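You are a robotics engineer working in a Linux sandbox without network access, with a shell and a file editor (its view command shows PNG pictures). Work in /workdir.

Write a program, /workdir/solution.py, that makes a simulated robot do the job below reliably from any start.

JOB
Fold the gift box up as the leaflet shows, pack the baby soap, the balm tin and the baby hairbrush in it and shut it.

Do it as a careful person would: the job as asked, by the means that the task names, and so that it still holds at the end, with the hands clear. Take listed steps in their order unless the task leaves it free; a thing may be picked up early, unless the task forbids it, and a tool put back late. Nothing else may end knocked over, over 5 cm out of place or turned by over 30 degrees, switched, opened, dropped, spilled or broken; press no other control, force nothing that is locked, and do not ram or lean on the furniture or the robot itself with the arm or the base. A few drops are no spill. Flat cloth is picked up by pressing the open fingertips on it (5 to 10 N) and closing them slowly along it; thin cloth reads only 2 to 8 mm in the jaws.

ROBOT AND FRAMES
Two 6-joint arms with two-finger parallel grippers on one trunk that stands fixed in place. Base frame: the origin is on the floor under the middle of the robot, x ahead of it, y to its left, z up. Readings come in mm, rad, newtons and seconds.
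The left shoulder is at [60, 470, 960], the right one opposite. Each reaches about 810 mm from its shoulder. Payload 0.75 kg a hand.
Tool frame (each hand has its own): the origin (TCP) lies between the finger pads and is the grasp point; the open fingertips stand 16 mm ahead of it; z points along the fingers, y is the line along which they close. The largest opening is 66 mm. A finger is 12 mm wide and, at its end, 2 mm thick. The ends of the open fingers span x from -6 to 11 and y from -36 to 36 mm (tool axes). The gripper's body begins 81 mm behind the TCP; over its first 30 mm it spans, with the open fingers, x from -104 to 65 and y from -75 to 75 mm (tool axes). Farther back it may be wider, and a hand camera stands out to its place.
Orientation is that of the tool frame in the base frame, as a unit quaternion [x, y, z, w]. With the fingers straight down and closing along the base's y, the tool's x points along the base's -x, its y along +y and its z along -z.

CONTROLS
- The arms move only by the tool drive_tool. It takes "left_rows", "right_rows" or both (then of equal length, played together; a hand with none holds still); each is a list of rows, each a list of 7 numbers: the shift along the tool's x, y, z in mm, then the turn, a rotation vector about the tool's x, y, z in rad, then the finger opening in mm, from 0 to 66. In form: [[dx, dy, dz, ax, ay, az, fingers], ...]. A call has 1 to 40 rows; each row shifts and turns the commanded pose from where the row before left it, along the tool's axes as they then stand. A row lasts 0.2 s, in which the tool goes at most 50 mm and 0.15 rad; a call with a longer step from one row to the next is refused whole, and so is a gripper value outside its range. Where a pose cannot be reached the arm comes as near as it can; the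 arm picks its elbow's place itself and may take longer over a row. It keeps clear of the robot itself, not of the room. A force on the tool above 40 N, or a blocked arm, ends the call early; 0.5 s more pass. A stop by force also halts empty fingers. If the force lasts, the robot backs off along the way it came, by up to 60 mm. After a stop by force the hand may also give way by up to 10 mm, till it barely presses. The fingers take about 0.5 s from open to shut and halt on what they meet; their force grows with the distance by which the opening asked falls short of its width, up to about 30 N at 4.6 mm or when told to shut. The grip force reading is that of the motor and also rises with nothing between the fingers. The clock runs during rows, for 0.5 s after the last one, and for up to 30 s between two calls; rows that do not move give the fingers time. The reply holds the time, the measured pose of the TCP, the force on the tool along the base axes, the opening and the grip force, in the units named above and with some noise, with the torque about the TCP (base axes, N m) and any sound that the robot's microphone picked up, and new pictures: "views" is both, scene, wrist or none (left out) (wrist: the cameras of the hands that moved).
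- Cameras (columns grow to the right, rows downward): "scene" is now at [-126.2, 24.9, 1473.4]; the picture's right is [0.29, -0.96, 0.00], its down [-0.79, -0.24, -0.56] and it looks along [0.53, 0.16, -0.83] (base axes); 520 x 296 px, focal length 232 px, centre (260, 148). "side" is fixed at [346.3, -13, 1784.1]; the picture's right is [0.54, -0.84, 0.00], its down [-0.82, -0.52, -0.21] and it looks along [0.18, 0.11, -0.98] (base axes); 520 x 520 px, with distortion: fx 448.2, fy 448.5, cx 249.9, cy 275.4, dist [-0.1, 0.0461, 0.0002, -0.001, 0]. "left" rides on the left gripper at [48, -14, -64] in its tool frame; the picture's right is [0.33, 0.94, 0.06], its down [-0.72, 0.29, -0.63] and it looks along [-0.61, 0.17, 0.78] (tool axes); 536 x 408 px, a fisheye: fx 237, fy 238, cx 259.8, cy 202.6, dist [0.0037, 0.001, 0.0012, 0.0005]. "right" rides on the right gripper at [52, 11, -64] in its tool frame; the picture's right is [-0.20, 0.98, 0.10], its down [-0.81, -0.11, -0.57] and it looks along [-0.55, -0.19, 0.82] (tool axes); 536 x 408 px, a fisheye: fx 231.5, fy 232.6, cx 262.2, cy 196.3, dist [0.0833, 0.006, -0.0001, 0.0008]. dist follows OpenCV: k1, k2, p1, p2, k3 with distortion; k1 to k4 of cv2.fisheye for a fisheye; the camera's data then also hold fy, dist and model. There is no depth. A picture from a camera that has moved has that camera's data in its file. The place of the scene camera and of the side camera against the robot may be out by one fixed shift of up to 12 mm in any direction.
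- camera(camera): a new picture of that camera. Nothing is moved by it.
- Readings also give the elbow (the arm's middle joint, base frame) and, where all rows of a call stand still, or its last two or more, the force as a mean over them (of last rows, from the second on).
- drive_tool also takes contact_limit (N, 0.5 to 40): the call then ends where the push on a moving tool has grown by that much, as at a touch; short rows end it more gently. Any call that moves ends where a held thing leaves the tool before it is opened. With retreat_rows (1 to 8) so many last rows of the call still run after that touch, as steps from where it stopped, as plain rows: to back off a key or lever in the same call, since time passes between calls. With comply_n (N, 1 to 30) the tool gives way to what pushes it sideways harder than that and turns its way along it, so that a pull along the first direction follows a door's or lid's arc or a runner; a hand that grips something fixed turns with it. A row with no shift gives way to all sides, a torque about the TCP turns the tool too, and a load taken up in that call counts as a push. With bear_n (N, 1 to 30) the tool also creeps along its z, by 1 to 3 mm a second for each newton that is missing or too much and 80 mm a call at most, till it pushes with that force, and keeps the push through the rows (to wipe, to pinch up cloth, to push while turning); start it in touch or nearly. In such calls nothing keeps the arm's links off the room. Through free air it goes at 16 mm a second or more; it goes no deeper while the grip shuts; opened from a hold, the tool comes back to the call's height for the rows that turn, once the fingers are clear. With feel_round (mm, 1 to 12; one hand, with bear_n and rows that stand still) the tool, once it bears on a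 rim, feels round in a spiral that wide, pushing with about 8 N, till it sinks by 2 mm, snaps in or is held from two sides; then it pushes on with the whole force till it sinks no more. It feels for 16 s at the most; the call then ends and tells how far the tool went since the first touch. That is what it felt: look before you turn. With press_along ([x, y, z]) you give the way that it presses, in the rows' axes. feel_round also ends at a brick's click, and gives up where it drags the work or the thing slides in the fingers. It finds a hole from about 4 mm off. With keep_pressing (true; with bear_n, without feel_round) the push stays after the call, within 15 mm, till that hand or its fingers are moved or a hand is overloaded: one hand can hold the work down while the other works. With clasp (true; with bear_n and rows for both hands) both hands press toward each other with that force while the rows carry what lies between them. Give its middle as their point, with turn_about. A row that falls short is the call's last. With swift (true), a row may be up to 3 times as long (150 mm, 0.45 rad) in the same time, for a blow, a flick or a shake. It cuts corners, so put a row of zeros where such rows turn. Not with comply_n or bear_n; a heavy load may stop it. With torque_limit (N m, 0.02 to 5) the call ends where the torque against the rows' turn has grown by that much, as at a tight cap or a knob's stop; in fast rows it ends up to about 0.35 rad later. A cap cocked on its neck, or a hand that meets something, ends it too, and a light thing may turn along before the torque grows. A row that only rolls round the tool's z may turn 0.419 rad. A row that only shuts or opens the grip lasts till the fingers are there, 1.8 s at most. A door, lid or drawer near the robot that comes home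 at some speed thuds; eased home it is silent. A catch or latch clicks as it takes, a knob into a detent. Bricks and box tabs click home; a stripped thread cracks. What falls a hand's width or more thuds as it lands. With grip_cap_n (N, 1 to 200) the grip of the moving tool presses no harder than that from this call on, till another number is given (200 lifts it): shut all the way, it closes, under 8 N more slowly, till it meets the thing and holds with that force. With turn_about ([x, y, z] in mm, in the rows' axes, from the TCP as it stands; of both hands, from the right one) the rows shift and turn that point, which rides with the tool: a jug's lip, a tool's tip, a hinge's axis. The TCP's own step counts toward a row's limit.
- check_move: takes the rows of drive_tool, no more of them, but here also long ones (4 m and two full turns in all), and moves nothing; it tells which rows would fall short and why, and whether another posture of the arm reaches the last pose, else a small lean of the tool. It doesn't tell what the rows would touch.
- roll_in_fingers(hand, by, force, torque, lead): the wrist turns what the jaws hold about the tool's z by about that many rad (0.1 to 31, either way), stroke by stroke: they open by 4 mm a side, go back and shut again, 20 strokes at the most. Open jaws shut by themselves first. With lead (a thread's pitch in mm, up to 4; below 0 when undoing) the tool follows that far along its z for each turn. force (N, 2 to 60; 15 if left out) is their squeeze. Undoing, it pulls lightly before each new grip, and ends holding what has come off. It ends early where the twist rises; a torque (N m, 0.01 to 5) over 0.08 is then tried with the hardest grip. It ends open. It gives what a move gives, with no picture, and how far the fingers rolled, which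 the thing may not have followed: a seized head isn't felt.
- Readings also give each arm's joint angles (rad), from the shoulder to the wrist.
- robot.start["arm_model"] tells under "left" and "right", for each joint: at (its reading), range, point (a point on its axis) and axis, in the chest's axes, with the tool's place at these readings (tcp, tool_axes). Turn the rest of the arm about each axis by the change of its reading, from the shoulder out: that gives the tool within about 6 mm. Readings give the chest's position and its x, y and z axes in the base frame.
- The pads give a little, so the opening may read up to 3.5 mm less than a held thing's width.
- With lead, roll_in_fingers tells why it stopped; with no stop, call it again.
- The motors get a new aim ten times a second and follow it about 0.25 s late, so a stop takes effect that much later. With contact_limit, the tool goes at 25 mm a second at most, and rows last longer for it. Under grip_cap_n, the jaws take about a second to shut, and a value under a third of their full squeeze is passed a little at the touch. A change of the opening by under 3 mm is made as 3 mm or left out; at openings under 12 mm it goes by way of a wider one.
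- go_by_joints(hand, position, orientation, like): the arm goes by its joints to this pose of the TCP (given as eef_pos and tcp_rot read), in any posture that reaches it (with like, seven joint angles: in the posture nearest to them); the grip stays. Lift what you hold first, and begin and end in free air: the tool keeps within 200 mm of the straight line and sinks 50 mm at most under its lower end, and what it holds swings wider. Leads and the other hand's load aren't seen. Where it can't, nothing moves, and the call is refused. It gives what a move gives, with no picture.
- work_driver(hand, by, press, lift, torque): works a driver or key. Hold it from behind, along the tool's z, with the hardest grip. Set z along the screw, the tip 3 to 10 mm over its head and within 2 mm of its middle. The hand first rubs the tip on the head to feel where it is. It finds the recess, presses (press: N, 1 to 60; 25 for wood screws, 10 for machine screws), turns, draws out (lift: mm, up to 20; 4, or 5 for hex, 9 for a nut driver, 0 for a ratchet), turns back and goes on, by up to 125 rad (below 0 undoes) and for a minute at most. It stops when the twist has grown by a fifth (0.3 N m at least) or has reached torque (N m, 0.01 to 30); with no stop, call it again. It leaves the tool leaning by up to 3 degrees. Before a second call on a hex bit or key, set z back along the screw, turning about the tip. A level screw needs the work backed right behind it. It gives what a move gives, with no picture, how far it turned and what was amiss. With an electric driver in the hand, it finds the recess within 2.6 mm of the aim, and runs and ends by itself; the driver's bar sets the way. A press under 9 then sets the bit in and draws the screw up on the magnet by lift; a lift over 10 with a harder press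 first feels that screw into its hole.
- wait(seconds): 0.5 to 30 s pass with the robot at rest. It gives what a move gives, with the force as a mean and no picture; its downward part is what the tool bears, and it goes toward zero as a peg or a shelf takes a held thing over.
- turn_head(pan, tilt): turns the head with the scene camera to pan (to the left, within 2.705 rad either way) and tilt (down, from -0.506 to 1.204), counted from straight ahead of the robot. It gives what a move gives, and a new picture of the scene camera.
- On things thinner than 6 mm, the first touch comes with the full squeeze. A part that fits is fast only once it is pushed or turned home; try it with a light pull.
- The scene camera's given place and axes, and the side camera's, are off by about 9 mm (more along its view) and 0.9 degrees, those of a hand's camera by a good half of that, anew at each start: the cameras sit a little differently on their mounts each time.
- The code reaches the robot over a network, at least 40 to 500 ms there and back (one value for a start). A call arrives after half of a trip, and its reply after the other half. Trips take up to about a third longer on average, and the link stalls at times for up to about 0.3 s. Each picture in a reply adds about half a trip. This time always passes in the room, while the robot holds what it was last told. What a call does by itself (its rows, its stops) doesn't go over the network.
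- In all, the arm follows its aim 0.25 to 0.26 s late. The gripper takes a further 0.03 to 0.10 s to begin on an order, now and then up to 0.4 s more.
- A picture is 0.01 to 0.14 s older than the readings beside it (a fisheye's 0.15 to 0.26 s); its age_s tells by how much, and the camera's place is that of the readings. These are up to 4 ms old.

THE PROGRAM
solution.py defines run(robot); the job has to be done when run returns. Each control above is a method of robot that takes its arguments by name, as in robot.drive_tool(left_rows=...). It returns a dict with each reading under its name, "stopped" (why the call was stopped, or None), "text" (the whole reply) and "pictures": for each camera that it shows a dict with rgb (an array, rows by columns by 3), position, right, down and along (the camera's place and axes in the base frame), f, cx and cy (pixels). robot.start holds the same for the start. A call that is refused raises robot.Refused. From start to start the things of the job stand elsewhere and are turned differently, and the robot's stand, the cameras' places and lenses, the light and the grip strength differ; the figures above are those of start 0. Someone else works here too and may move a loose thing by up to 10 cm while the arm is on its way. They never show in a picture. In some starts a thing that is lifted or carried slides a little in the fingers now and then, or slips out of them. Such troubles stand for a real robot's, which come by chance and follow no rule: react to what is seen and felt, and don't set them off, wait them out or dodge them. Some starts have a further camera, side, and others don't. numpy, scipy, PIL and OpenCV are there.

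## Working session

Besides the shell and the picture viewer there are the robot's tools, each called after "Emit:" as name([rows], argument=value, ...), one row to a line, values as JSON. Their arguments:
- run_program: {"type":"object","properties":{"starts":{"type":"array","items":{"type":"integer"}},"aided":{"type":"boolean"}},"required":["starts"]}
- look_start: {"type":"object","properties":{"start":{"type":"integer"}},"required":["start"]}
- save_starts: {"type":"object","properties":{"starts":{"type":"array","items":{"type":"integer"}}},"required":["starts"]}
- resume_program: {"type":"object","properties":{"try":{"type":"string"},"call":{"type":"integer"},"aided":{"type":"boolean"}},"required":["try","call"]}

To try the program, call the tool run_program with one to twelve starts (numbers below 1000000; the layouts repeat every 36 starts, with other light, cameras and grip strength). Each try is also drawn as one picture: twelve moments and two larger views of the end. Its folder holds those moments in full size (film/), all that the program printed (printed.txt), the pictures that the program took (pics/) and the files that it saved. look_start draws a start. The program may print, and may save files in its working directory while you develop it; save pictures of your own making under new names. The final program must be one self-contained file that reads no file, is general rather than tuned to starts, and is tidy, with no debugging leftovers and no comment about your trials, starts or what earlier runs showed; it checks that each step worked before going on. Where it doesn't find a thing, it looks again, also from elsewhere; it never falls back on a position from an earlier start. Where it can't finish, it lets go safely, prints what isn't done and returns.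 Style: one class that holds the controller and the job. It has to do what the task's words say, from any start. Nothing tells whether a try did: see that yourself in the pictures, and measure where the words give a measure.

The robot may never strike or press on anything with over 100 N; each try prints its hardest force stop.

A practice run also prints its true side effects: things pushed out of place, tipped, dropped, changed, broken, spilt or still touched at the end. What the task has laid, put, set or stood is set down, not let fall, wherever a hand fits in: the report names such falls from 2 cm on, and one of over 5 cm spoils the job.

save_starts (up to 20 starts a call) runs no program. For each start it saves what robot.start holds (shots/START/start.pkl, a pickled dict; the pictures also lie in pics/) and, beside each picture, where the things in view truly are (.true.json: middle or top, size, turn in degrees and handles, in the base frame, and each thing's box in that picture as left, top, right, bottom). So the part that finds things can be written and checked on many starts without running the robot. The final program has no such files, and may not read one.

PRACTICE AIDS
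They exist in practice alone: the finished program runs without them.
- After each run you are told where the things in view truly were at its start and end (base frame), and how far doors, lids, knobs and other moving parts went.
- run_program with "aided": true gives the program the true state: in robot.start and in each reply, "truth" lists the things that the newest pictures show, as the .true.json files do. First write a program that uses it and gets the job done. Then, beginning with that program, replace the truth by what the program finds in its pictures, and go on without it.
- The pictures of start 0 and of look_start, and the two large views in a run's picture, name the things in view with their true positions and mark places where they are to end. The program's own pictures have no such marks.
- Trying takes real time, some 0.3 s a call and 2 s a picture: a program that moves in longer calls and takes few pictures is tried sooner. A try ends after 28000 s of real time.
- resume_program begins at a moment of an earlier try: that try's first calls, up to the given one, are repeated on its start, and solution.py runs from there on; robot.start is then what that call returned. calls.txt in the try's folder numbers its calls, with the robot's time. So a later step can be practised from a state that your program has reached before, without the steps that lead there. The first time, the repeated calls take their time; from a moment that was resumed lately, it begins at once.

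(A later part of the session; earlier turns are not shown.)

Emit:
run_program(starts=[144,146,148,149,150,155,157,159,164,169,172,175], aided=true)

```text
start 144: the program ran to its end; ended at 2487 s after 1047 calls; force stops 1, the hardest at 44 N; side effects: none; picture: runs/102_start144/film.png
truly, at the start (base frame, mm): gift box middle [522.0, 224.0, 741.0], turned -8.0 degrees; baby soap middle [442.0, -89.0, 751.0], turned 162.0 degrees; gift box inside top [522.0, 226.0, 742.0], turned -8.0 degrees; balm tin middle [439.0, -16.0, 750.0], turned -110.0 degrees; baby hairbrush middle [566.0, -223.0, 749.0], turned 98.0 degrees; gift box left side middle [412.0, 239.0, 741.0], turned to 0.0 degrees (shut 90.0, open 0.0); gift box left front ear middle [396.0, 122.0, 741.0], turned to -0.0 degrees (shut 90.0, open 0.0); gift box left back ear middle [428.0, 354.0, 741.0], turned to 0.0 degrees (shut 90.0, open 0.0); gift box front wall middle [506.0, 109.0, 741.0], turned to -0.0 degrees (shut 90.0, open 0.0); gift box wall top middle [503.0, 81.0, 741.0], turned to -0.0 degrees (shut 90.0, open 0.0); gift box inner wall middle [499.0, 54.0, 741.0], turned to 0.0 degrees (shut 90.0, open 0.0); gift box back wall middle [538.0, 339.0, 741.0], turned to -0.0 degrees (shut 90.0, open 0.0); gift box left lid wing middle [453.0, 466.0, 741.0], turned to 0.0 degrees (shut 90.0, open 0.0); gift box right side middle [632.0, 209.0, 741.0], turned to 0.0 degrees (shut 90.0, open 0.0); gift box right front ear middle [616.0, 92.0, 741.0], turned to -0.0 degrees (shut 90.0, open 0.0); gift box lid middle [553.0, 449.0, 741.0], turned to 0.0 degrees (shut 90.0, open 0.0)
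truly, at the end (base frame, mm): gift box middle [668.0, 908.0, 741.0], turned 129.0 degrees; baby soap middle [611.0, -380.0, 751.0], turned 0.0 degrees; gift box inside top [667.0, 907.0, 742.0], turned 129.0 degrees; balm tin middle [689.0, -302.0, 750.0], turned -109.0 degrees; baby hairbrush middle [464.0, -364.0, 749.0], turned 0.0 degrees
truly, parts that move: gift box left side turns from 90 (shut) to 0 (open) degrees: 0 at the start, 0 to 160.6 on the way, 89.8 at the end; gift box left front ear turns from 90 (shut) to 0 (open) degrees: -0 at the start, -76.8 to 172 on the way, 89.6 at the end; gift box left back ear turns from 90 (shut) to 0 (open) degrees: 0 at the start, -76.8 to 171.8 on the way, 80.1 at the end; gift box front wall turns from 90 (shut) to 0 (open) degrees: -0 at the start, -0.1 to 92.7 on the way, 89.4 at the end; gift box wall top turns from 90 (shut) to 0 (open) degrees: -0 at the start, -0.1 to 96.8 on the way, 90.6 at the end; gift box inner wall turns from 90 (shut) to 0 (open) degrees: 0 at the start, -0.2 to 101.2 on the way, 88.6 at the end; gift box back wall turns from 90 (shut) to 0 (open) degrees: -0 at the start, -1 to 0.1 on the way, -0 at the end; gift box left lid wing turns from 90 (shut) to 0 (open) degrees: 0 at the start, 0 to 1 on the way, 0.9 at the end

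start 146: the program ran to its end; ended at 3245 s after 1353 calls; force stops 0; side effects: none; picture: runs/102_start146/film.png
truly, at the start (base frame, mm): gift box middle [236.0, 357.0, 750.0], turned 3.0 degrees; baby soap middle [406.0, -70.0, 759.0], turned 87.0 degrees; gift box inside top [235.0, 358.0, 751.0], turned 3.0 degrees; balm tin middle [359.0, 114.0, 758.0], turned 8.0 degrees; baby hairbrush middle [505.0, 53.0, 758.0], turned -86.0 degrees; gift box right back ear middle [341.0, 478.0, 750.0], turned to 0.0 degrees (shut 90.0, open 0.0); gift box back wall middle [230.0, 473.0, 750.0], turned to -0.0 degrees (shut 90.0, open 0.0); gift box inner wall middle [244.0, 185.0, 750.0], turned to 0.0 degrees (shut 90.0, open 0.0); gift box right side middle [347.0, 362.0, 750.0], turned to 0.0 degrees (shut 90.0, open 0.0); gift box right lid wing middle [325.0, 592.0, 750.0], turned to 0.0 degrees (shut 90.0, open 0.0); gift box wall top middle [243.0, 213.0, 750.0], turned to -0.0 degrees (shut 90.0, open 0.0); gift box right front ear middle [352.0, 245.0, 750.0], turned to -0.0 degrees (shut 90.0, open 0.0); gift box lid middle [224.0, 584.0, 750.0], turned to 0.0 degrees (shut 90.0, open 0.0); gift box front wall middle [241.0, 240.0, 750.0], turned to -0.0 degrees (shut 90.0, open 0.0); leaflet middle [603.0, 370.0, 881.0], turned -95.0 degrees; gift box left lid wing middle [123.0, 582.0, 750.0], turned to 0.0 degrees (shut 90.0, open 0.0)
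truly, at the end (base frame, mm): gift box middle [398.0, -11.0, 750.0], turned -1.0 degrees; baby soap middle [366.0, 27.0, 762.0], turned 89.0 degrees; gift box inside top [398.0, -9.0, 751.0], turned -1.0 degrees; balm tin middle [432.0, 22.0, 761.0], turned -113.0 degrees; baby hairbrush middle [395.0, -56.0, 761.0], turned 172.0 degrees; leaflet middle [621.0, 370.0, 881.0], turned -91.0 degrees
truly, parts that move: gift box right back ear turns from 90 (shut) to 0 (open) degrees: 0 at the start, -76.2 to 169 on the way, 89.5 at the end; gift box back wall turns from 90 (shut) to 0 (open) degrees: -0 at the start, -0.3 to 90.6 on the way, 87.6 at the end; gift box inner wall turns from 90 (shut) to 0 (open) degrees: 0 at the start, 0 to 109.1 on the way, 92.3 at the end; gift box right side turns from 90 (shut) to 0 (open) degrees: 0 at the start, 0 to 160.3 on the way, 91.5 at the end; gift box right lid wing turns from 90 (shut) to 0 (open) degrees: 0 at the start, 0 to 170.2 on the way, 96.7 at the end; gift box wall top turns from 90 (shut) to 0 (open) degrees: -0 at the start, -1.5 to 97.2 on the way, 87.3 at the end; gift box right front ear turns from 90 (shut) to 0 (open) degrees: -0 at the start, -76.3 to 163.2 on the way, 89.6 at the end; gift box lid turns from 90 (shut) to 0 (open) degrees: 0 at the start, -2.2 to 94.6 on the way, 94.6 at the end

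start 148: the program ran to its end; ended at 2688 s after 1149 calls; force stops 1, the hardest at 44 N; side effects: none; picture: runs/102_start148/film.png
truly, at the start (base frame, mm): gift box middle [519.0, 183.0, 745.0], turned -4.0 degrees; baby soap middle [393.0, -56.0, 755.0], turned -100.0 degrees; gift box inside top [519.0, 184.0, 747.0], turned -4.0 degrees; balm tin middle [338.0, -164.0, 754.0], turned 52.0 degrees; baby hairbrush middle [471.0, -284.0, 754.0], turned 104.0 degrees; gift box left front ear middle [399.0, 74.0, 745.0], turned to -0.0 degrees (shut 90.0, open 0.0); gift box left side middle [408.0, 191.0, 745.0], turned to 0.0 degrees (shut 90.0, open 0.0); gift box front wall middle [510.0, 67.0, 745.0], turned to -0.0 degrees (shut 90.0, open 0.0); gift box wall top middle [508.0, 39.0, 745.0], turned to -0.0 degrees (shut 90.0, open 0.0); gift box inner wall middle [506.0, 12.0, 745.0], turned to 0.0 degrees (shut 90.0, open 0.0); gift box left back ear middle [417.0, 307.0, 745.0], turned to 0.0 degrees (shut 90.0, open 0.0); gift box back wall middle [528.0, 299.0, 745.0], turned to -0.0 degrees (shut 90.0, open 0.0); gift box right front ear middle [621.0, 57.0, 745.0], turned to -0.0 degrees (shut 90.0, open 0.0); gift box right side middle [630.0, 174.0, 745.0], turned to 0.0 degrees (shut 90.0, open 0.0); gift box left lid wing middle [436.0, 420.0, 745.0], turned to 0.0 degrees (shut 90.0, open 0.0); gift box right back ear middle [639.0, 290.0, 745.0], turned to 0.0 degrees (shut 90.0, open 0.0)
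truly, at the end (base frame, mm): gift box middle [428.0, 0.0, 745.0], turned -14.0 degrees; baby soap middle [394.0, -25.0, 758.0], turned 166.0 degrees; gift box inside top [428.0, 1.0, 747.0], turned -14.0 degrees; balm tin middle [411.0, 49.0, 757.0], turned 173.0 degrees; baby hairbrush middle [475.0, -10.0, 757.0], turned 74.0 degrees
truly, parts that move: gift box left front ear turns from 90 (shut) to 0 (open) degrees: -0 at the start, -72.6 to 172 on the way, 89.6 at the end; gift box left side turns from 90 (shut) to 0 (open) degrees: 0 at the start, 0 to 159.2 on the way, 89.7 at the end; gift box front wall turns from 90 (shut) to 0 (open) degrees: -0 at the start, -0.1 to 91.4 on the way, 89.4 at the end; gift box wall top turns from 90 (shut) to 0 (open) degrees: -0 at the start, -0.2 to 97.9 on the way, 89.2 at the end; gift box inner wall turns from 90 (shut) to 0 (open) degrees: 0 at the start, 0 to 108.9 on the way, 90.1 at the end; gift box left back ear turns from 90 (shut) to 0 (open) degrees: 0 at the start, -72.5 to 165.1 on the way, 89.4 at the end; gift box back wall turns from 90 (shut) to 0 (open) degrees: -0 at the start, -0.1 to 90.5 on the way, 87.6 at the end; gift box right front ear turns from 90 (shut) to 0 (open) degrees: -0 at the start, -59.7 to 168.7 on the way, 89.6 at the end

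start 149: the program ran to its end; ended at 2861 s after 1186 calls; force stops 1, the hardest at 44 N; side effects: none; picture: runs/102_start149/film.png
truly, at the start (base frame, mm): gift box middle [298.0, 101.0, 736.0], turned 25.0 degrees; baby soap middle [567.0, -121.0, 745.0], turned 147.0 degrees; gift box inside top [297.0, 102.0, 737.0], turned 25.0 degrees; balm tin middle [562.0, -212.0, 745.0], turned -131.0 degrees; baby hairbrush middle [603.0, 46.0, 744.0], turned 82.0 degrees; gift box right side middle [399.0, 148.0, 736.0], turned to 0.0 degrees (shut 90.0, open 0.0); gift box right front ear middle [448.0, 41.0, 736.0], turned to -0.0 degrees (shut 90.0, open 0.0); gift box right back ear middle [349.0, 252.0, 736.0], turned to 0.0 degrees (shut 90.0, open 0.0); gift box front wall middle [347.0, -5.0, 736.0], turned to -0.0 degrees (shut 90.0, open 0.0); gift box inner wall middle [371.0, -55.0, 736.0], turned to 0.0 degrees (shut 90.0, open 0.0); gift box back wall middle [249.0, 206.0, 736.0], turned to -0.0 degrees (shut 90.0, open 0.0); gift box wall top middle [359.0, -30.0, 736.0], turned to -0.0 degrees (shut 90.0, open 0.0); gift box left front ear middle [247.0, -53.0, 736.0], turned to -0.0 degrees (shut 90.0, open 0.0); leaflet middle [449.0, 415.0, 867.0], turned -48.0 degrees; gift box left side middle [197.0, 53.0, 736.0], turned to 0.0 degrees (shut 90.0, open 0.0); gift box right lid wing middle [292.0, 352.0, 736.0], turned to 0.0 degrees (shut 90.0, open 0.0)
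truly, at the end (base frame, mm): gift box middle [475.0, -97.0, 736.0], turned 29.0 degrees; baby soap middle [468.0, -141.0, 748.0], turned 30.0 degrees; gift box inside top [475.0, -96.0, 737.0], turned 29.0 degrees; balm tin middle [420.0, -81.0, 748.0], turned -23.0 degrees; baby hairbrush middle [513.0, -72.0, 748.0], turned 131.0 degrees; leaflet middle [449.0, 415.0, 867.0], turned -48.0 degrees; gift box left front ear middle [469.0, -202.0, 761.0], turned to 89.6 degrees (shut 90.0, open 0.0); gift box left side middle [400.0, -140.0, 761.0], turned to 89.6 degrees (shut 90.0, open 0.0)
truly, parts that move: gift box right side turns from 90 (shut) to 0 (open) degrees: 0 at the start, 0 to 160 on the way, 90 at the end; gift box right front ear turns from 90 (shut) to 0 (open) degrees: -0 at the start, -75.1 to 171.4 on the way, 89.6 at the end; gift box right back ear turns from 90 (shut) to 0 (open) degrees: 0 at the start, -75 to 166.4 on the way, 89.4 at the end; gift box front wall turns from 90 (shut) to 0 (open) degrees: -0 at the start, -0.1 to 91.2 on the way, 89.4 at the end; gift box inner wall turns from 90 (shut) to 0 (open) degrees: 0 at the start, 0 to 109.4 on the way, 92 at the end; gift box back wall turns from 90 (shut) to 0 (open) degrees: -0 at the start, -0.2 to 90.6 on the way, 87.6 at the end; gift box wall top turns from 90 (shut) to 0 (open) degrees: -0 at the start, -0.1 to 97.4 on the way, 87.2 at the end; gift box left front ear turns from 90 (shut) to 0 (open) degrees: -0 at the start, -70.6 to 164.9 on the way, 89.6 at the end

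start 150: the program ran to its end; ended at 2796 s after 1176 calls; force stops 0; side effects: none; picture: runs/102_start150/film.png
truly, at the start (base frame, mm): gift box middle [440.0, 76.0, 746.0], turned -24.0 degrees; baby soap middle [308.0, -125.0, 756.0], turned 122.0 degrees; gift box inside top [441.0, 77.0, 747.0], turned -24.0 degrees; balm tin middle [457.0, -189.0, 755.0], turned 37.0 degrees; baby hairbrush middle [615.0, -53.0, 754.0], turned -53.0 degrees; gift box left side middle [339.0, 122.0, 746.0], turned to 0.0 degrees (shut 90.0, open 0.0); gift box left front ear middle [290.0, 14.0, 746.0], turned to -0.0 degrees (shut 90.0, open 0.0); gift box left back ear middle [386.0, 227.0, 746.0], turned to 0.0 degrees (shut 90.0, open 0.0); gift box front wall middle [392.0, -30.0, 746.0], turned to -0.0 degrees (shut 90.0, open 0.0); gift box back wall middle [488.0, 182.0, 746.0], turned to -0.0 degrees (shut 90.0, open 0.0); gift box wall top middle [380.0, -56.0, 746.0], turned to -0.0 degrees (shut 90.0, open 0.0); gift box inner wall middle [369.0, -81.0, 746.0], turned to 0.0 degrees (shut 90.0, open 0.0); gift box right side middle [541.0, 30.0, 746.0], turned to 0.0 degrees (shut 90.0, open 0.0); gift box left lid wing middle [443.0, 327.0, 746.0], turned to 0.0 degrees (shut 90.0, open 0.0); gift box right front ear middle [493.0, -77.0, 746.0], turned to -0.0 degrees (shut 90.0, open 0.0); gift box right back ear middle [589.0, 135.0, 746.0], turned to 0.0 degrees (shut 90.0, open 0.0)
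truly, at the end (base frame, mm): gift box middle [436.0, -41.0, 746.0], turned -2.0 degrees; baby soap middle [477.0, -9.0, 759.0], turned -93.0 degrees; gift box inside top [436.0, -39.0, 747.0], turned -2.0 degrees; balm tin middle [403.0, 5.0, 758.0], turned 28.0 degrees; baby hairbrush middle [435.0, -85.0, 757.0], turned 177.0 degrees; gift box left front ear middle [376.0, -127.0, 770.0], turned to 89.6 degrees (shut 90.0, open 0.0); gift box wall top middle [433.0, -130.0, 795.0], turned to 90.3 degrees (shut 90.0, open 0.0)
truly, parts that move: gift box left side turns from 90 (shut) to 0 (open) degrees: 0 at the start, 0 to 160.9 on the way, 90 at the end; gift box left front ear turns from 90 (shut) to 0 (open) degrees: -0 at the start, -78.4 to 169.6 on the way, 89.6 at the end; gift box left back ear turns from 90 (shut) to 0 (open) degrees: 0 at the start, -78.3 to 167.6 on the way, 89.4 at the end; gift box front wall turns from 90 (shut) to 0 (open) degrees: -0 at the start, -0.1 to 93.5 on the way, 89.4 at the end; gift box back wall turns from 90 (shut) to 0 (open) degrees: -0 at the start, -0.1 to 90.5 on the way, 87.6 at the end; gift box wall top turns from 90 (shut) to 0 (open) degrees: -0 at the start, -0.1 to 98 on the way, 90.3 at the end; gift box inner wall turns from 90 (shut) to 0 (open) degrees: 0 at the start, 0 to 108.9 on the way, 88.9 at the end; gift box right side turns from 90 (shut) to 0 (open) degrees: 0 at the start, 0 to 160.3 on the way, 90.1 at the end

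start 155: the program ran to its end; ended at 2610 s after 1099 calls; force stops 1, the hardest at 44 N; side effects: none; picture: runs/102_start155/film.png
truly, at the start (base frame, mm): gift box middle [388.0, 321.0, 745.0], turned 29.0 degrees; baby soap middle [290.0, 43.0, 755.0], turned 77.0 degrees; gift box inside top [387.0, 323.0, 746.0], turned 29.0 degrees; balm tin middle [286.0, -54.0, 755.0], turned -76.0 degrees; baby hairbrush middle [575.0, 79.0, 753.0], turned 2.0 degrees; gift box back wall middle [331.0, 423.0, 745.0], turned to -0.0 degrees (shut 90.0, open 0.0); gift box right back ear middle [428.0, 476.0, 745.0], turned to 0.0 degrees (shut 90.0, open 0.0); gift box left front ear middle [348.0, 165.0, 745.0], turned to -0.0 degrees (shut 90.0, open 0.0); gift box right side middle [485.0, 376.0, 745.0], turned to 0.0 degrees (shut 90.0, open 0.0); gift box left back ear middle [235.0, 368.0, 745.0], turned to 0.0 degrees (shut 90.0, open 0.0); gift box left side middle [291.0, 267.0, 745.0], turned to 0.0 degrees (shut 90.0, open 0.0); gift box lid middle [277.0, 520.0, 745.0], turned to 0.0 degrees (shut 90.0, open 0.0); gift box right lid wing middle [364.0, 572.0, 745.0], turned to 0.0 degrees (shut 90.0, open 0.0); gift box front wall middle [445.0, 220.0, 745.0], turned to -0.0 degrees (shut 90.0, open 0.0); gift box right front ear middle [542.0, 273.0, 745.0], turned to -0.0 degrees (shut 90.0, open 0.0); gift box inner wall middle [472.0, 171.0, 745.0], turned to 0.0 degrees (shut 90.0, open 0.0)
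truly, at the end (base frame, mm): gift box middle [419.0, 30.0, 745.0], turned 7.0 degrees; baby soap middle [461.0, 8.0, 758.0], turned 96.0 degrees; gift box inside top [419.0, 31.0, 746.0], turned 7.0 degrees; balm tin middle [430.0, 81.0, 758.0], turned -126.0 degrees; baby hairbrush middle [372.0, 26.0, 757.0], turned 101.0 degrees
truly, parts that move: gift box back wall turns from 90 (shut) to 0 (open) degrees: -0 at the start, -0.1 to 90.5 on the way, 87.6 at the end; gift box right back ear turns from 90 (shut) to 0 (open) degrees: 0 at the start, -75.4 to 165.8 on the way, 89.4 at the end; gift box left front ear turns from 90 (shut) to 0 (open) degrees: -0 at the start, -72.8 to 167.5 on the way, 89.6 at the end; gift box right side turns from 90 (shut) to 0 (open) degrees: 0 at the start, 0 to 160.1 on the way, 90.1 at the end; gift box left back ear turns from 90 (shut) to 0 (open) degrees: 0 at the start, -72.7 to 166.8 on the way, 89.4 at the end; gift box left side turns from 90 (shut) to 0 (open) degrees: 0 at the start, 0 to 159.3 on the way, 90.1 at the end; gift box lid turns from 90 (shut) to 0 (open) degrees: 0 at the start, -4.2 to 94.6 on the way, 94.6 at the end; gift box right lid wing turns from 90 (shut) to 0 (open) degrees: 0 at the start, 0 to 167.6 on the way, 94.7 at the end

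start 157: the program ran to its end; ended at 3064 s after 1291 calls; force stops 1, the hardest at 42 N; side effects: none; picture: runs/102_start157/film.png
truly, at the start (base frame, mm): gift box middle [489.0, 307.0, 736.0], turned -8.0 degrees; baby soap middle [583.0, -31.0, 745.0], turned 43.0 degrees; gift box inside top [490.0, 309.0, 737.0], turned -8.0 degrees; balm tin middle [387.0, 80.0, 744.0], turned 80.0 degrees; baby hairbrush middle [382.0, -33.0, 744.0], turned 150.0 degrees; gift box left back ear middle [396.0, 438.0, 736.0], turned to 0.0 degrees (shut 90.0, open 0.0); gift box back wall middle [506.0, 422.0, 736.0], turned to -0.0 degrees (shut 90.0, open 0.0); gift box left side middle [379.0, 323.0, 736.0], turned to 0.0 degrees (shut 90.0, open 0.0); gift box left lid wing middle [422.0, 550.0, 736.0], turned to 0.0 degrees (shut 90.0, open 0.0); gift box lid middle [522.0, 532.0, 736.0], turned to 0.0 degrees (shut 90.0, open 0.0); gift box right back ear middle [616.0, 406.0, 736.0], turned to 0.0 degrees (shut 90.0, open 0.0); gift box right side middle [599.0, 291.0, 736.0], turned to 0.0 degrees (shut 90.0, open 0.0); gift box left front ear middle [363.0, 207.0, 736.0], turned to -0.0 degrees (shut 90.0, open 0.0); gift box front wall middle [473.0, 192.0, 736.0], turned to -0.0 degrees (shut 90.0, open 0.0); gift box right lid wing middle [623.0, 521.0, 736.0], turned to 0.0 degrees (shut 90.0, open 0.0); gift box wall top middle [469.0, 165.0, 736.0], turned to -0.0 degrees (shut 90.0, open 0.0)
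truly, at the end (base frame, mm): gift box middle [442.0, -39.0, 736.0], turned -1.0 degrees; baby soap middle [482.0, -9.0, 748.0], turned 89.0 degrees; gift box inside top [442.0, -38.0, 737.0], turned -1.0 degrees; balm tin middle [410.0, 8.0, 747.0], turned 20.0 degrees; baby hairbrush middle [442.0, -80.0, 747.0], turned -3.0 degrees
truly, parts that move: gift box left back ear turns from 90 (shut) to 0 (open) degrees: 0 at the start, -68.1 to 165.9 on the way, 89.5 at the end; gift box back wall turns from 90 (shut) to 0 (open) degrees: -0 at the start, -0.1 to 90.6 on the way, 87.6 at the end; gift box left side turns from 90 (shut) to 0 (open) degrees: 0 at the start, 0 to 157.8 on the way, 89.6 at the end; gift box left lid wing turns from 90 (shut) to 0 (open) degrees: 0 at the start, 0 to 168.7 on the way, 94 at the end; gift box lid turns from 90 (shut) to 0 (open) degrees: 0 at the start, -1.3 to 94.6 on the way, 94.6 at the end; gift box right back ear turns from 90 (shut) to 0 (open) degrees: 0 at the start, -73 to 167.7 on the way, 89.5 at the end; gift box right side turns from 90 (shut) to 0 (open) degrees: 0 at the start, 0 to 159.7 on the way, 89.6 at the end; gift box left front ear turns from 90 (shut) to 0 (open) degrees: -0 at the start, -68.2 to 171.4 on the way, 89.6 at the end

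start 159: the program ran to its end; ended at 3378 s after 1411 calls; force stops 1, the hardest at 40 N; side effects: none; picture: runs/102_start159/film.png
truly, at the start (base frame, mm): gift box middle [402.0, 341.0, 739.0], turned 25.0 degrees; baby soap middle [338.0, 72.0, 749.0], turned -100.0 degrees; gift box inside top [401.0, 343.0, 740.0], turned 25.0 degrees; balm tin middle [286.0, -47.0, 748.0], turned 97.0 degrees; baby hairbrush middle [621.0, 100.0, 747.0], turned 166.0 degrees; gift box left front ear middle [350.0, 188.0, 739.0], turned to -0.0 degrees (shut 90.0, open 0.0); gift box back wall middle [354.0, 447.0, 739.0], turned to -0.0 degrees (shut 90.0, open 0.0); gift box left side middle [301.0, 295.0, 739.0], turned to 0.0 degrees (shut 90.0, open 0.0); gift box left back ear middle [253.0, 400.0, 739.0], turned to 0.0 degrees (shut 90.0, open 0.0); gift box inner wall middle [474.0, 185.0, 739.0], turned to 0.0 degrees (shut 90.0, open 0.0); gift box wall top middle [462.0, 210.0, 739.0], turned to -0.0 degrees (shut 90.0, open 0.0); gift box front wall middle [451.0, 235.0, 739.0], turned to -0.0 degrees (shut 90.0, open 0.0); gift box right side middle [503.0, 387.0, 739.0], turned to 0.0 degrees (shut 90.0, open 0.0); gift box right back ear middle [455.0, 492.0, 739.0], turned to 0.0 degrees (shut 90.0, open 0.0); gift box lid middle [308.0, 548.0, 739.0], turned to 0.0 degrees (shut 90.0, open 0.0); gift box left lid wing middle [214.0, 509.0, 739.0], turned to 0.0 degrees (shut 90.0, open 0.0)
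truly, at the end (base frame, mm): gift box middle [389.0, 152.0, 739.0], turned 120.0 degrees; baby soap middle [378.0, 117.0, 752.0], turned -43.0 degrees; gift box inside top [387.0, 151.0, 740.0], turned 120.0 degrees; balm tin middle [355.0, 183.0, 751.0], turned -54.0 degrees; baby hairbrush middle [424.0, 169.0, 750.0], turned 115.0 degrees; gift box right lid wing middle [213.0, 144.0, 845.0], turned to 92.5 degrees (shut 90.0, open 0.0); gift box right front ear middle [421.0, 302.0, 761.0], turned to -59.0 degrees (shut 90.0, open 0.0); gift box right side middle [344.0, 229.0, 763.0], turned to 84.4 degrees (shut 90.0, open 0.0); gift box lid flap middle [218.0, 53.0, 931.0], turned to 52.0 degrees (shut 90.0, open 0.0); gift box right back ear middle [285.0, 163.0, 766.0], turned to 99.7 degrees (shut 90.0, open 0.0); gift box wall top middle [465.0, 197.0, 788.0], turned to 89.8 degrees (shut 90.0, open 0.0); gift box lid middle [240.0, 65.0, 835.0], turned to 46.8 degrees (shut 90.0, open 0.0); gift box inner wall middle [462.0, 195.0, 764.0], turned to 89.4 degrees (shut 90.0, open 0.0); gift box front wall middle [468.0, 198.0, 763.0], turned to 89.3 degrees (shut 90.0, open 0.0)
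truly, parts that move: gift box left front ear turns from 90 (shut) to 0 (open) degrees: -0 at the start, -72 to 172 on the way, 89.6 at the end; gift box back wall turns from 90 (shut) to 0 (open) degrees: -0 at the start, -0.1 to 92 on the way, 19.6 at the end; gift box left side turns from 90 (shut) to 0 (open) degrees: 0 at the start, 0 to 159.1 on the way, 89.2 at the end; gift box left back ear turns from 90 (shut) to 0 (open) degrees: 0 at the start, -71.9 to 169.2 on the way, 157.6 at the end; gift box inner wall turns from 90 (shut) to 0 (open) degrees: 0 at the start, 0 to 110.7 on the way, 89.4 at the end; gift box wall top turns from 90 (shut) to 0 (open) degrees: -0 at the start, -0.5 to 90 on the way, 89.8 at the end; gift box front wall turns from 90 (shut) to 0 (open) degrees: -0 at the start, -0.1 to 90.5 on the way, 89.3 at the end; gift box right side turns from 90 (shut) to 0 (open) degrees: 0 at the start, 0 to 149.4 on the way, 84.4 at the end

start 164: the program ran to its end; ended at 2924 s after 1160 calls; force stops 0; side effects: none; picture: runs/102_start164/film.png
truly, at the start (base frame, mm): gift box middle [346.0, 266.0, 742.0], turned -41.0 degrees; baby soap middle [343.0, 31.0, 752.0], turned -66.0 degrees; gift box inside top [347.0, 267.0, 744.0], turned -41.0 degrees; balm tin middle [413.0, -68.0, 752.0], turned 23.0 degrees; baby hairbrush middle [505.0, 32.0, 751.0], turned 105.0 degrees; gift box back wall middle [421.0, 354.0, 742.0], turned to -0.0 degrees (shut 90.0, open 0.0); gift box left back ear middle [337.0, 426.0, 742.0], turned to 0.0 degrees (shut 90.0, open 0.0); gift box lid middle [494.0, 438.0, 742.0], turned to 0.0 degrees (shut 90.0, open 0.0); gift box left side middle [261.0, 338.0, 742.0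], turned to 0.0 degrees (shut 90.0, open 0.0); gift box left lid wing middle [419.0, 507.0, 742.0], turned to 0.0 degrees (shut 90.0, open 0.0); gift box right back ear middle [505.0, 281.0, 742.0], turned to 0.0 degrees (shut 90.0, open 0.0); gift box right lid wing middle [573.0, 375.0, 742.0], turned to 0.0 degrees (shut 90.0, open 0.0); gift box right side middle [430.0, 193.0, 742.0], turned to 0.0 degrees (shut 90.0, open 0.0); gift box right front ear middle [353.0, 104.0, 742.0], turned to -0.0 degrees (shut 90.0, open 0.0); gift box inner wall middle [234.0, 136.0, 742.0], turned to 0.0 degrees (shut 90.0, open 0.0); gift box lid flap middle [563.0, 519.0, 742.0], turned to 0.0 degrees (shut 90.0, open 0.0)
truly, at the end (base frame, mm): gift box middle [418.0, 27.0, 742.0], turned 8.0 degrees; baby soap middle [386.0, 66.0, 755.0], turned -172.0 degrees; gift box inside top [418.0, 28.0, 744.0], turned 8.0 degrees; balm tin middle [458.0, 38.0, 755.0], turned -2.0 degrees; baby hairbrush middle [418.0, -15.0, 754.0], turned 4.0 degrees
truly, parts that move: gift box back wall turns from 90 (shut) to 0 (open) degrees: -0 at the start, -0.1 to 90.5 on the way, 87.6 at the end; gift box left back ear turns from 90 (shut) to 0 (open) degrees: 0 at the start, -75.4 to 160.8 on the way, 89.5 at the end; gift box lid turns from 90 (shut) to 0 (open) degrees: 0 at the start, -1.4 to 94.6 on the way, 94.6 at the end; gift box left side turns from 90 (shut) to 0 (open) degrees: 0 at the start, 0 to 160.1 on the way, 91 at the end; gift box left lid wing turns from 90 (shut) to 0 (open) degrees: 0 at the start, 0 to 168.6 on the way, 94.2 at the end; gift box right back ear turns from 90 (shut) to 0 (open) degrees: 0 at the start, -77.2 to 162.9 on the way, 89.4 at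 the end; gift box right lid wing turns from 90 (shut) to 0 (open) degrees: 0 at the start, 0 to 164 on the way, 90.9 at the end; gift box right side turns from 90 (shut) to 0 (open) degrees: 0 at the start, 0 to 160.6 on the way, 89.6 at the end

start 169: the program ran to its end; ended at 2751 s after 1167 calls; force stops 0; side effects: none; picture: runs/102_start169/film.png
truly, at the start (base frame, mm): gift box middle [366.0, 357.0, 742.0], turned 0.0 degrees; baby soap middle [355.0, -81.0, 751.0], turned 140.0 degrees; gift box inside top [366.0, 359.0, 744.0], turned 0.0 degrees; balm tin middle [480.0, 111.0, 751.0], turned -96.0 degrees; baby hairbrush middle [551.0, -108.0, 751.0], turned -180.0 degrees; gift box left side middle [254.0, 356.0, 742.0], turned to -0.0 degrees (shut 90.0, open 0.0); gift box front wall middle [366.0, 241.0, 742.0], turned to -0.0 degrees (shut 90.0, open 0.0); gift box left front ear middle [255.0, 239.0, 742.0], turned to -0.0 degrees (shut 90.0, open 0.0); gift box wall top middle [367.0, 213.0, 742.0], turned to -0.0 degrees (shut 90.0, open 0.0); gift box inner wall middle [367.0, 186.0, 742.0], turned to 0.0 degrees (shut 90.0, open 0.0); gift box back wall middle [365.0, 473.0, 742.0], turned to -0.0 degrees (shut 90.0, open 0.0); gift box left back ear middle [254.0, 472.0, 742.0], turned to 0.0 degrees (shut 90.0, open 0.0); gift box right side middle [477.0, 358.0, 742.0], turned to 0.0 degrees (shut 90.0, open 0.0); gift box right front ear middle [477.0, 240.0, 742.0], turned to -0.0 degrees (shut 90.0, open 0.0); gift box right back ear middle [476.0, 474.0, 742.0], turned to 0.0 degrees (shut 90.0, open 0.0); gift box lid middle [364.0, 584.0, 742.0], turned to 0.0 degrees (shut 90.0, open 0.0)
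truly, at the end (base frame, mm): gift box middle [421.0, 29.0, 742.0], turned 8.0 degrees; baby soap middle [388.0, 69.0, 754.0], turned -172.0 degrees; gift box inside top [421.0, 31.0, 744.0], turned 8.0 degrees; balm tin middle [459.0, 41.0, 754.0], turned -99.0 degrees; baby hairbrush middle [422.0, -14.0, 754.0], turned 4.0 degrees
truly, parts that move: gift box left side turns from 90 (shut) to 0 (open) degrees: -0 at the start, -0 to 158.9 on the way, 90.1 at the end; gift box front wall turns from 90 (shut) to 0 (open) degrees: -0 at the start, -0.1 to 91.3 on the way, 89.4 at the end; gift box left front ear turns from 90 (shut) to 0 (open) degrees: -0 at the start, -71.8 to 169.2 on the way, 89.6 at the end; gift box wall top turns from 90 (shut) to 0 (open) degrees: -0 at the start, -0.3 to 97.7 on the way, 90.3 at the end; gift box inner wall turns from 90 (shut) to 0 (open) degrees: 0 at the start, 0 to 109.3 on the way, 88.9 at the end; gift box back wall turns from 90 (shut) to 0 (open) degrees: -0 at the start, -0.1 to 90.5 on the way, 87.6 at the end; gift box left back ear turns from 90 (shut) to 0 (open) degrees: 0 at the start, -71.7 to 168.1 on the way, 89.4 at the end; gift box right side turns from 90 (shut) to 0 (open) degrees: 0 at the start, 0 to 159.8 on the way, 91.4 at the end

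start 172: the program ran to its end; ended at 2818 s after 1194 calls; force stops 2, the hardest at 44 N; side effects: none; picture: runs/102_start172/film.png
truly, at the start (base frame, mm): gift box middle [417.0, 281.0, 743.0], turned 47.0 degrees; baby soap middle [401.0, -74.0, 752.0], turned 96.0 degrees; gift box inside top [416.0, 282.0, 744.0], turned 47.0 degrees; balm tin middle [297.0, -58.0, 752.0], turned -43.0 degrees; baby hairbrush middle [528.0, -59.0, 751.0], turned -63.0 degrees; gift box right side middle [493.0, 362.0, 743.0], turned to -0.0 degrees (shut 90.0, open 0.0); gift box back wall middle [332.0, 360.0, 743.0], turned to -0.0 degrees (shut 90.0, open 0.0); gift box right back ear middle [408.0, 441.0, 743.0], turned to 0.0 degrees (shut 90.0, open 0.0); gift box front wall middle [503.0, 202.0, 743.0], turned to -0.0 degrees (shut 90.0, open 0.0); gift box right front ear middle [579.0, 282.0, 743.0], turned to -0.0 degrees (shut 90.0, open 0.0); gift box wall top middle [523.0, 183.0, 743.0], turned to -0.0 degrees (shut 90.0, open 0.0); gift box left side middle [342.0, 199.0, 743.0], turned to 0.0 degrees (shut 90.0, open 0.0); gift box inner wall middle [543.0, 164.0, 743.0], turned to 0.0 degrees (shut 90.0, open 0.0); gift box left back ear middle [257.0, 278.0, 743.0], turned to 0.0 degrees (shut 90.0, open 0.0); gift box left front ear middle [428.0, 120.0, 743.0], turned to -0.0 degrees (shut 90.0, open 0.0); leaflet middle [736.0, 236.0, 874.0], turned -105.0 degrees
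truly, at the end (base frame, mm): gift box middle [400.0, 15.0, 743.0], turned -1.0 degrees; baby soap middle [370.0, -19.0, 755.0], turned 179.0 degrees; gift box inside top [400.0, 16.0, 744.0], turned -1.0 degrees; balm tin middle [381.0, 59.0, 755.0], turned -134.0 degrees; baby hairbrush middle [452.0, 14.0, 755.0], turned 85.0 degrees
truly, parts that move: gift box right side turns from 90 (shut) to 0 (open) degrees: -0 at the start, -0 to 159.6 on the way, 89.9 at the end; gift box back wall turns from 90 (shut) to 0 (open) degrees: -0 at the start, -0.1 to 90.5 on the way, 87.6 at the end; gift box right back ear turns from 90 (shut) to 0 (open) degrees: 0 at the start, -73.6 to 164.7 on the way, 89.4 at the end; gift box front wall turns from 90 (shut) to 0 (open) degrees: -0 at the start, -0.1 to 91.3 on the way, 89.4 at the end; gift box right front ear turns from 90 (shut) to 0 (open) degrees: -0 at the start, -73.7 to 170.9 on the way, 89.6 at the end; gift box wall top turns from 90 (shut) to 0 (open) degrees: -0 at the start, -0.2 to 97.2 on the way, 88.2 at the end; gift box left side turns from 90 (shut) to 0 (open) degrees: 0 at the start, 0 to 160.7 on the way, 91.5 at the end; gift box inner wall turns from 90 (shut) to 0 (open) degrees: 0 at the start, 0 to 109 on the way, 91 at the end

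start 175: the program ran to its end; ended at 3036 s after 1161 calls; force stops 0; side effects: none; picture: runs/102_start175/film.png
truly, at the start (base frame, mm): gift box middle [309.0, 390.0, 732.0], turned -9.0 degrees; baby soap middle [488.0, -38.0, 742.0], turned -14.0 degrees; gift box inside top [310.0, 392.0, 734.0], turned -9.0 degrees; balm tin middle [275.0, 20.0, 742.0], turned 113.0 degrees; baby hairbrush middle [427.0, 117.0, 741.0], turned 158.0 degrees; gift box inner wall middle [282.0, 221.0, 732.0], turned to 0.0 degrees (shut 90.0, open 0.0); gift box wall top middle [287.0, 248.0, 732.0], turned to -0.0 degrees (shut 90.0, open 0.0); gift box back wall middle [327.0, 505.0, 732.0], turned to -0.0 degrees (shut 90.0, open 0.0); gift box front wall middle [291.0, 275.0, 732.0], turned to -0.0 degrees (shut 90.0, open 0.0); gift box right back ear middle [437.0, 487.0, 732.0], turned to 0.0 degrees (shut 90.0, open 0.0); gift box right front ear middle [401.0, 257.0, 732.0], turned to -0.0 degrees (shut 90.0, open 0.0); gift box left back ear middle [218.0, 522.0, 732.0], turned to 0.0 degrees (shut 90.0, open 0.0); gift box right side middle [419.0, 373.0, 732.0], turned to 0.0 degrees (shut 90.0, open 0.0); gift box lid middle [345.0, 615.0, 732.0], turned to 0.0 degrees (shut 90.0, open 0.0); gift box left side middle [199.0, 408.0, 732.0], turned to 0.0 degrees (shut 90.0, open 0.0); gift box left front ear middle [181.0, 292.0, 732.0], turned to -0.0 degrees (shut 90.0, open 0.0)
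truly, at the end (base frame, mm): gift box middle [428.0, 44.0, 732.0], turned -1.0 degrees; baby soap middle [403.0, 88.0, 745.0], turned 0.0 degrees; gift box inside top [428.0, 46.0, 734.0], turned -1.0 degrees; balm tin middle [468.0, 55.0, 745.0], turned 48.0 degrees; baby hairbrush middle [426.0, 4.0, 744.0], turned 180.0 degrees; gift box left back ear middle [370.0, 133.0, 757.0], turned to 89.4 degrees (shut 90.0, open 0.0)
truly, parts that move: gift box inner wall turns from 90 (shut) to 0 (open) degrees: 0 at the start, 0 to 110.2 on the way, 90.1 at the end; gift box wall top turns from 90 (shut) to 0 (open) degrees: -0 at the start, -0.7 to 97.3 on the way, 89.1 at the end; gift box back wall turns from 90 (shut) to 0 (open) degrees: -0 at the start, -1.2 to 90.5 on the way, 87.6 at the end; gift box front wall turns from 90 (shut) to 0 (open) degrees: -0 at the start, -0.1 to 91.4 on the way, 89.4 at the end; gift box right back ear turns from 90 (shut) to 0 (open) degrees: 0 at the start, -76.5 to 167.5 on the way, 89.5 at the end; gift box right front ear turns from 90 (shut) to 0 (open) degrees: -0 at the start, -76.5 to 167.7 on the way, 89.6 at the end; gift box left back ear turns from 90 (shut) to 0 (open) degrees: 0 at the start, -68.4 to 166.4 on the way, 89.4 at the end; gift box right side turns from 90 (shut) to 0 (open) degrees: 0 at the start, 0 to 160.4 on the way, 90.6 at the end
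```

```bash
cd /workdir && for d in runs/102_*; do echo "$d: $(tail -2 $d/out.txt | tr '\n' ' ' | cut -c1-200)"; done; cat fl.sh; sh fl.sh 102 '!.*(N|reach|block)|Setback' 170 | head -70
```

```text
runs/102_start144: Giving up: could not look. Not done: pack the soap, pack the tin, pack the brush, shut the lid. end 1047 cpu 221 
runs/102_start146: The box is folded, packed and shut. end 1353 cpu 266 
runs/102_start148: The box is folded, packed and shut. end 1149 cpu 237 
runs/102_start149: The box is folded, packed and shut. end 1186 cpu 240 
runs/102_start150: The box is folded, packed and shut. end 1176 cpu 261 
runs/102_start155: The box is folded, packed and shut. end 1099 cpu 210 
runs/102_start157: The box is folded, packed and shut. end 1291 cpu 286 
runs/102_start159: Giving up: could not roll the inner wall in. Not done: fold the walls, shut the lid. end 1411 cpu 498 
runs/102_start164: The box is folded, packed and shut. end 1160 cpu 253 
runs/102_start169: The box is folded, packed and shut. end 1167 cpu 216 
runs/102_start172: The box is folded, packed and shut. end 1194 cpu 247 
runs/102_start175: The box is folded, packed and shut. end 1161 cpu 237 
# anomalies of a run prefix
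for d in /workdir/runs/$1*; do echo "== $(basename $d)"; grep -v '^   [0-9]' $d/out.txt | grep -v '^Setback: stopped' | grep -E "${2:-!|Setback|Giving|rror|^end|after|shut}" | sed 's/stopped in row.*//' | cut -c1-${3:-120}; done
== 102_start144
   ! 916 row 2 (left hand): 44 N 
916 left wing 5 left: Setback: 
1018 flap 0 left: Setback: the box does not slide as it should
Setback: no hand can look there
Setback: no hand can look there
Setback: no hand can look there
== 102_start146
== 102_start148
   ! 759 row 5 (left hand): 44 N 
759 right wing 4 left: Setback: 
== 102_start149
   ! 224 row 4 (left hand): 44 N 
224 right side 4 left: Setback: 
== 102_start150
1017 raise the back wall 5 left: Setback: out of reach
1075 pack the tin 1 right: Setback: 
1123 raise the back wall 5 left: Setback: out of reach
== 102_start155
Setback: the brush is not in the hand
   ! 745 row 7 (left hand): 44 N 
745 right wing 0 left: Setback: 
== 102_start157
   ! 377 row 3 (right hand): 42 N 
377 left side 2 right: Setback: 
== 102_start159
Setback: the brush is not in the hand
1145 raise the back wall 5 left: Setback: out of reach
1188 raise the back wall 5 left: Setback: out of reach
   ! 1212 row 4 (left hand): 40 N 
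1212 shut the lid 1 left: Setback: 
1269 inner wall 1 left: Setback: out of reach
1283 inner wall 1 left: Setback: out of reach
1295 press the tabs home 1 left: Setback: out of reach
1306 right side 1 left: Setback: out of reach
1318 true the left side 1 left: Setback: out of reach
1329 true the left side 1 left: Setback: out of reach
1341 roll the inner wall in 1 left: Setback: out of reach
1352 raise the front wall 1 left: Setback: out of reach
1364 roll the inner wall in 1 left: Setback: out of reach
1375 roll the inner wall in 1 left: Setback: out of reach
1387 roll the inner wall in 1 left: Setback: out of reach
1398 raise the front wall 1 left: Setback: out of reach
== 102_start164
Setback: the brush does not lie still
Setback: the brush does not lie still
== 102_start169
1045 pack the soap 2 right: Setback: 
== 102_start172
   ! 773 row 5 (left hand): 44 N 
773 right wing 1 left: Setback: 
   ! 835 row 6 (left hand): 44 N 
835 right wing 1 left: Setback: 
1081 pack the soap 1 right: Setback: the soap is not in the hand
== 102_start175
346 set the right side upright 2 left:    ! 348 row 3 (left hand): the arm was blocked
```

```bash
cd /workdir && cat sh1.sh; sh sh1.sh runs/102_start144 'press the tabs' 200
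```

```text
# sh sh1.sh RUNDIR FROM-REGEX [width]
sed -n "/$2/,\$p" /workdir/runs/$1/out.txt | grep -v -e '^Setback: stopped' -e 'left the tool' -e "${4:- see }" | sed 's/stopped in row.*//; s/look //; s/ right:/ R:/; s/ left:/ L:/; s/ [lr][fb]e=[0-9/]*//g; s/hand out of reach, approached as far as the arm can: row [-0-9, ]*//' | cut -c1-${3:-110}sed: can't read /workdir/runs/runs/102_start144/out.txt: No such file or directory
```

```bash
cd /workdir && sh sh1.sh runs/102_start159 'cal' 200 | head -120
```

```text
sed: can't read /workdir/runs/runs/102_start159/out.txt: No such file or directory
```

```bash
cd /workdir && sh sh1.sh 102_start144 'press the tabs' 200
```

```text
798 press the tabs home 0 R: 807 ls=94/90 fw=89
820 right wing 0 L: 829 d(-1,-3,0,1) rw=21
841 right wing 0 L: 850 rw=36
863 right wing 0 L: 872 rw=70
886 right wing 0 L: 895 rw=96/94
902 left wing 0 L: 911 d(278,793,0,67) lw=0
   ! 916 row 2 (left hand): 44 N 
916 left wing 5 L: Setback: 
930 d(-260,-18,0,-118) lw=118 rw=95/75
931 tow from 474,737,741,-47 gap 16,-597,0,32 0 left
945 tow from 470,734,741,-47 gap 20,-594,0,32 0 left
957 tow from 473,732,741,-46 gap 17,-592,0,31 0 left
969 tow from 473,732,741,-46 gap 17,-592,0,31 0 left
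981 tow from 474,731,741,-46 gap 16,-591,0,31 0 left
993 tow from 473,732,741,-46 gap 17,-592,0,31 0 left
1005 tow from 470,735,741,-47 gap 20,-595,0,32 0 left
1018 flap 0 L: Setback: the box does not slide as it should
Setback: no hand can there
Setback: no hand can there
Setback: no hand can there
Giving up: could not look. Not done: pack the soap, pack the tin, pack the brush, shut the lid.
end 1047 cpu 221
```

```bash
cd /workdir && grep -v -e ' see ' -e 'left the tool' runs/102_start159/out.txt | cut -c1-170 | head -90
```

```text
34 cal 407,342,739,25 err 5,1,-0 -0.9,-0.2,-0.2,2.4,2.0,3.3 10,4,0 -0.6,-0.3,-0.1,2.9,-2.7,-1.1 -2,-4,-0 cpu 3
70 laid tin 290,-270,270
88 laid soap 390,-250,0
Setback: the brush is not in the hand
131 laid brush 370,-50,90
154 laid brush 650,-190,45
157 slide from 407,342,739,25 gap 8,-322,0,-25 l(0,68)323
168 slide from 411,18,739,23 gap 4,2,0,-23 l(0,280)116 r(0,-170)63
240 cal 415,16,740,2 err 5,-0,1 -0.7,-0.6,-0.0,2.4,2.1,3.7 9,4,-1 -0.6,-0.4,0.1,3.0,-2.6,-1.3 -3,-4,1 cpu 45
253 right side 5 left: 262 look rs=9
276 right side 5 left: 285 look rs=22
299 right side 5 left: 309 look rs=32
323 right side 5 left: 333 look d(4,-4,-0,-1) rs=60
352 set the right side upright 2 left: 362 look d(-2,2,0,2) rs=87/85 rfe=99/-24 rbe=-23
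373 left side 2 left: 382 look d(-3,3,-0,-0) ls=1 rfe=98/-24
396 left side 3 left: 405 look ls=18 rfe=97/-24
418 left side 3 left: 427 look ls=29 rfe=97/-24
439 left side 2 left: 448 look ls=40 rfe=96/-24
461 left side 2 left: 470 look d(4,-3,-0,0) ls=64 rfe=97/-24
487 set the left side upright 2 right: 498 look ls=89 lfe=-36 rfe=97/-24 lbe=-35
514 right back ear 15 left: 524 look rs=80/79 rfe=98/-23 rbe=90
539 left front ear 7 right: 549 look ls=82 lfe=94 rfe=96/-23
564 left back ear 16 left: 574 look d(1,-1,-0,-1) ls=76/74 rfe=94/-23 lbe=92
589 inner wall 9 right: 598 look rfe=93/-23 iw=12
618 raise the front wall 1 right: 628 look rfe=91/-23 fw=38 wt=-1/4 iw=29/22
632 true the right side 0 left: 641 look d(4,1,-0,-1) rs=86 rfe=92/-24 wt=-2/4 iw=26/22
647 true the right side 0 left: 656 look rs=86 rfe=98/-24 wt=-2/4
664 true the right side 0 left: 673 look rs=86 rfe=100/-24 wt=-1/4
678 true the left side 0 left: 687 look d(-8,-0,-0,0) ls=90 rfe=98/-24 wt=0/4 iw=26/22
739 roll the inner wall in 9 right: 749 look rs=71/74 rfe=98/-36 fw=88/90 wt=90/71 iw=90/107
   ! 758 heard: click, click
763 press the tabs home 0 right: 772 look rs=70/73 rfe=98/-33 fw=88/89
785 right wing 0 left: 794 look rbe=88 fw=83 rw=22/21
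804 right wing 0 left: 813 look d(-3,-0,0,1) rw=38
826 right wing 0 left: 835 look rw=71
847 right wing 0 left: 856 look rw=95
868 left wing 1 left: 877 look lw=7
890 left wing 2 left: 899 look d(4,-1,-0,-0) lw=25
912 left wing 0 left: 921 look lw=49
934 left wing 0 left: 943 look lw=79/78
957 left wing 0 left: 966 look lw=94
980 flap 0 left: 989 look flap=5
1004 flap 0 left: 1014 look flap=23
1024 flap 0 left: 1033 look lbe=87/90 flap=47
1048 raise the back wall 5 left: 1059 look lbe=91 fw=85/89 bw=14/19 lid=3/-2
1074 raise the back wall 5 left: 1084 look fw=86/89 bw=18/21 flap=50/47
1102 laid brush 441,-29,5
1102 pack the brush 2 right: 1111 look rs=71/75 rfe=102/-38 fw=90 bw=17/21 flap=51/47
1132 laid soap 402,52,185
1132 pack the soap 2 right: 1142 look rs=70/75 rfe=102/-38 bw=16/20 lid=1/-2 flap=51/47
1145 raise the back wall 5 left: Setback: out of reach
1158 look rs=74 fw=86/89 bw=16/20 lid=1/-2 flap=51/47
1176 laid tin 473,21,185
1176 pack the tin 2 right: 1185 look rs=70/75 rfe=104/-36 fw=89 bw=16/20 lid=1/-2 flap=51/47
1188 raise the back wall 5 left: Setback: out of reach
1200 look rs=74 fw=86/89 bw=16/20 lid=2/-2 flap=51/47
   ! 1212 row 4 (left hand): 40 N 
1212 shut the lid 1 left: Setback: stopped in row 4 (left hand): the force on the tool passed its limit at 40 N 
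1226 look rfe=110 fw=85/89 bw=16/20 lid=1/-2 flap=47
1259 shut the lid 1 left: 1269 look d(-0,2,-0,-3) ls=85/89 rs=77/84 lbe=93/164 fw=81/89 bw=83/68 lid=63/54 lw=101/95 rw=91/94 flap=50
1269 inner wall 1 left: Setback: out of reach
1283 look d(-1,3,-0,-2) ls=89 rs=77/84 lbe=93/162 rbe=90/100 fw=80/89 iw=125/89 bw=85/39 lid=64/41 lw=98/95
1283 inner wall 1 left: Setback: out of reach
1295 look d(-1,-4,-0,2) rs=78/84 lbe=93/158 fw=83/89 iw=120/89 bw=85/32 lid=62/85 lw=100/95
1295 press the tabs home 1 left: Setback: out of reach
1306 look d(-73,121,0,26) ls=81/89 rs=0/84 lfe=93/90 rfe=110/-59 lbe=93/158 rbe=89/100 fw=50/89 wt=2/90 iw=53/89 bw=86/23 lid=62/50 lw=100/95
1306 right side 1 left: Setback: out of reach
1318 look d(31,21,-0,-88) ls=85/89 rs=90/84 lfe=96/90 rfe=110/-59 lbe=93/158 rbe=89/100 fw=45/89 wt=2/90 iw=53/89 bw=90/23 lid=62/50 lw=100/95 rw=87/92
1318 true the left side 1 left: Setback: out of reach
1329 look ls=85/89 rs=90/84 lfe=100 rfe=110/-59 lbe=93/158 rbe=89/100 fw=44/89 wt=2/90 iw=53/89 bw=90/23 lid=62/50 lw=100/95 rw=87/92
1329 true the left side 1 left: Setback: out of reach
1341 look ls=86/89 rs=89/84 rfe=110/-59 lbe=93/158 rbe=89/100 fw=44/89 wt=2/90 iw=53/89 bw=90/23 lid=63/50 lw=100/95 rw=87/92 flap=49/52
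1341 roll the inner wall in 1 left: Setback: out of reach
1352 look ls=84/89 rs=103/84 rfe=109/-59 lbe=93/158 rbe=89/100 fw=19/89 wt=5/90 iw=55/89 bw=90/23 lid=64/50 lw=100/95 rw=88/92
1352 raise the front wall 1 left: Setback: out of reach
1364 look ls=82/89 rs=103/84 rfe=109/-59 lbe=93/158 rbe=89/100 fw=48/89 wt=3/90 iw=46/89 bw=90/20 lid=63/47 lw=101/95 rw=88/92
1364 roll the inner wall in 1 left: Setback: out of reach
1375 look ls=84/89 rs=103/84 rfe=109/-59 lbe=93/158 rbe=89/100 fw=64/89 wt=1/90 iw=8/89 bw=90/20 lid=64/47 lw=101/95 rw=88/92
1375 roll the inner wall in 1 left: Setback: out of reach
1387 look ls=84/89 rs=103/84 rfe=109/-59 lbe=93/158 rbe=89/100 fw=65/89 wt=0/90 iw=7/89 bw=90/20 lid=65/47 lw=101/95 rw=88/92
1387 roll the inner wall in 1 left: Setback: out of reach
1398 look ls=83/89 rs=112/84 rfe=109/-59 lbe=93/158 rbe=89/100 fw=14/89 wt=31/90 iw=69/89 bw=89/20 lid=68/47 lw=101/95 rw=88/92
1398 raise the front wall 1 left: Setback: out of reach
1410 look ls=82/89 rs=112/84 rfe=109/-59 lbe=93/158 rbe=89/100 fw=48/89 wt=4/90 iw=25/89 bw=88/20 lid=68/47 lw=101/95 rw=89/92 flap=56/52
Giving up: could not roll the inner wall in. Not done: fold the walls, shut the lid.
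end 1411 cpu 498
```

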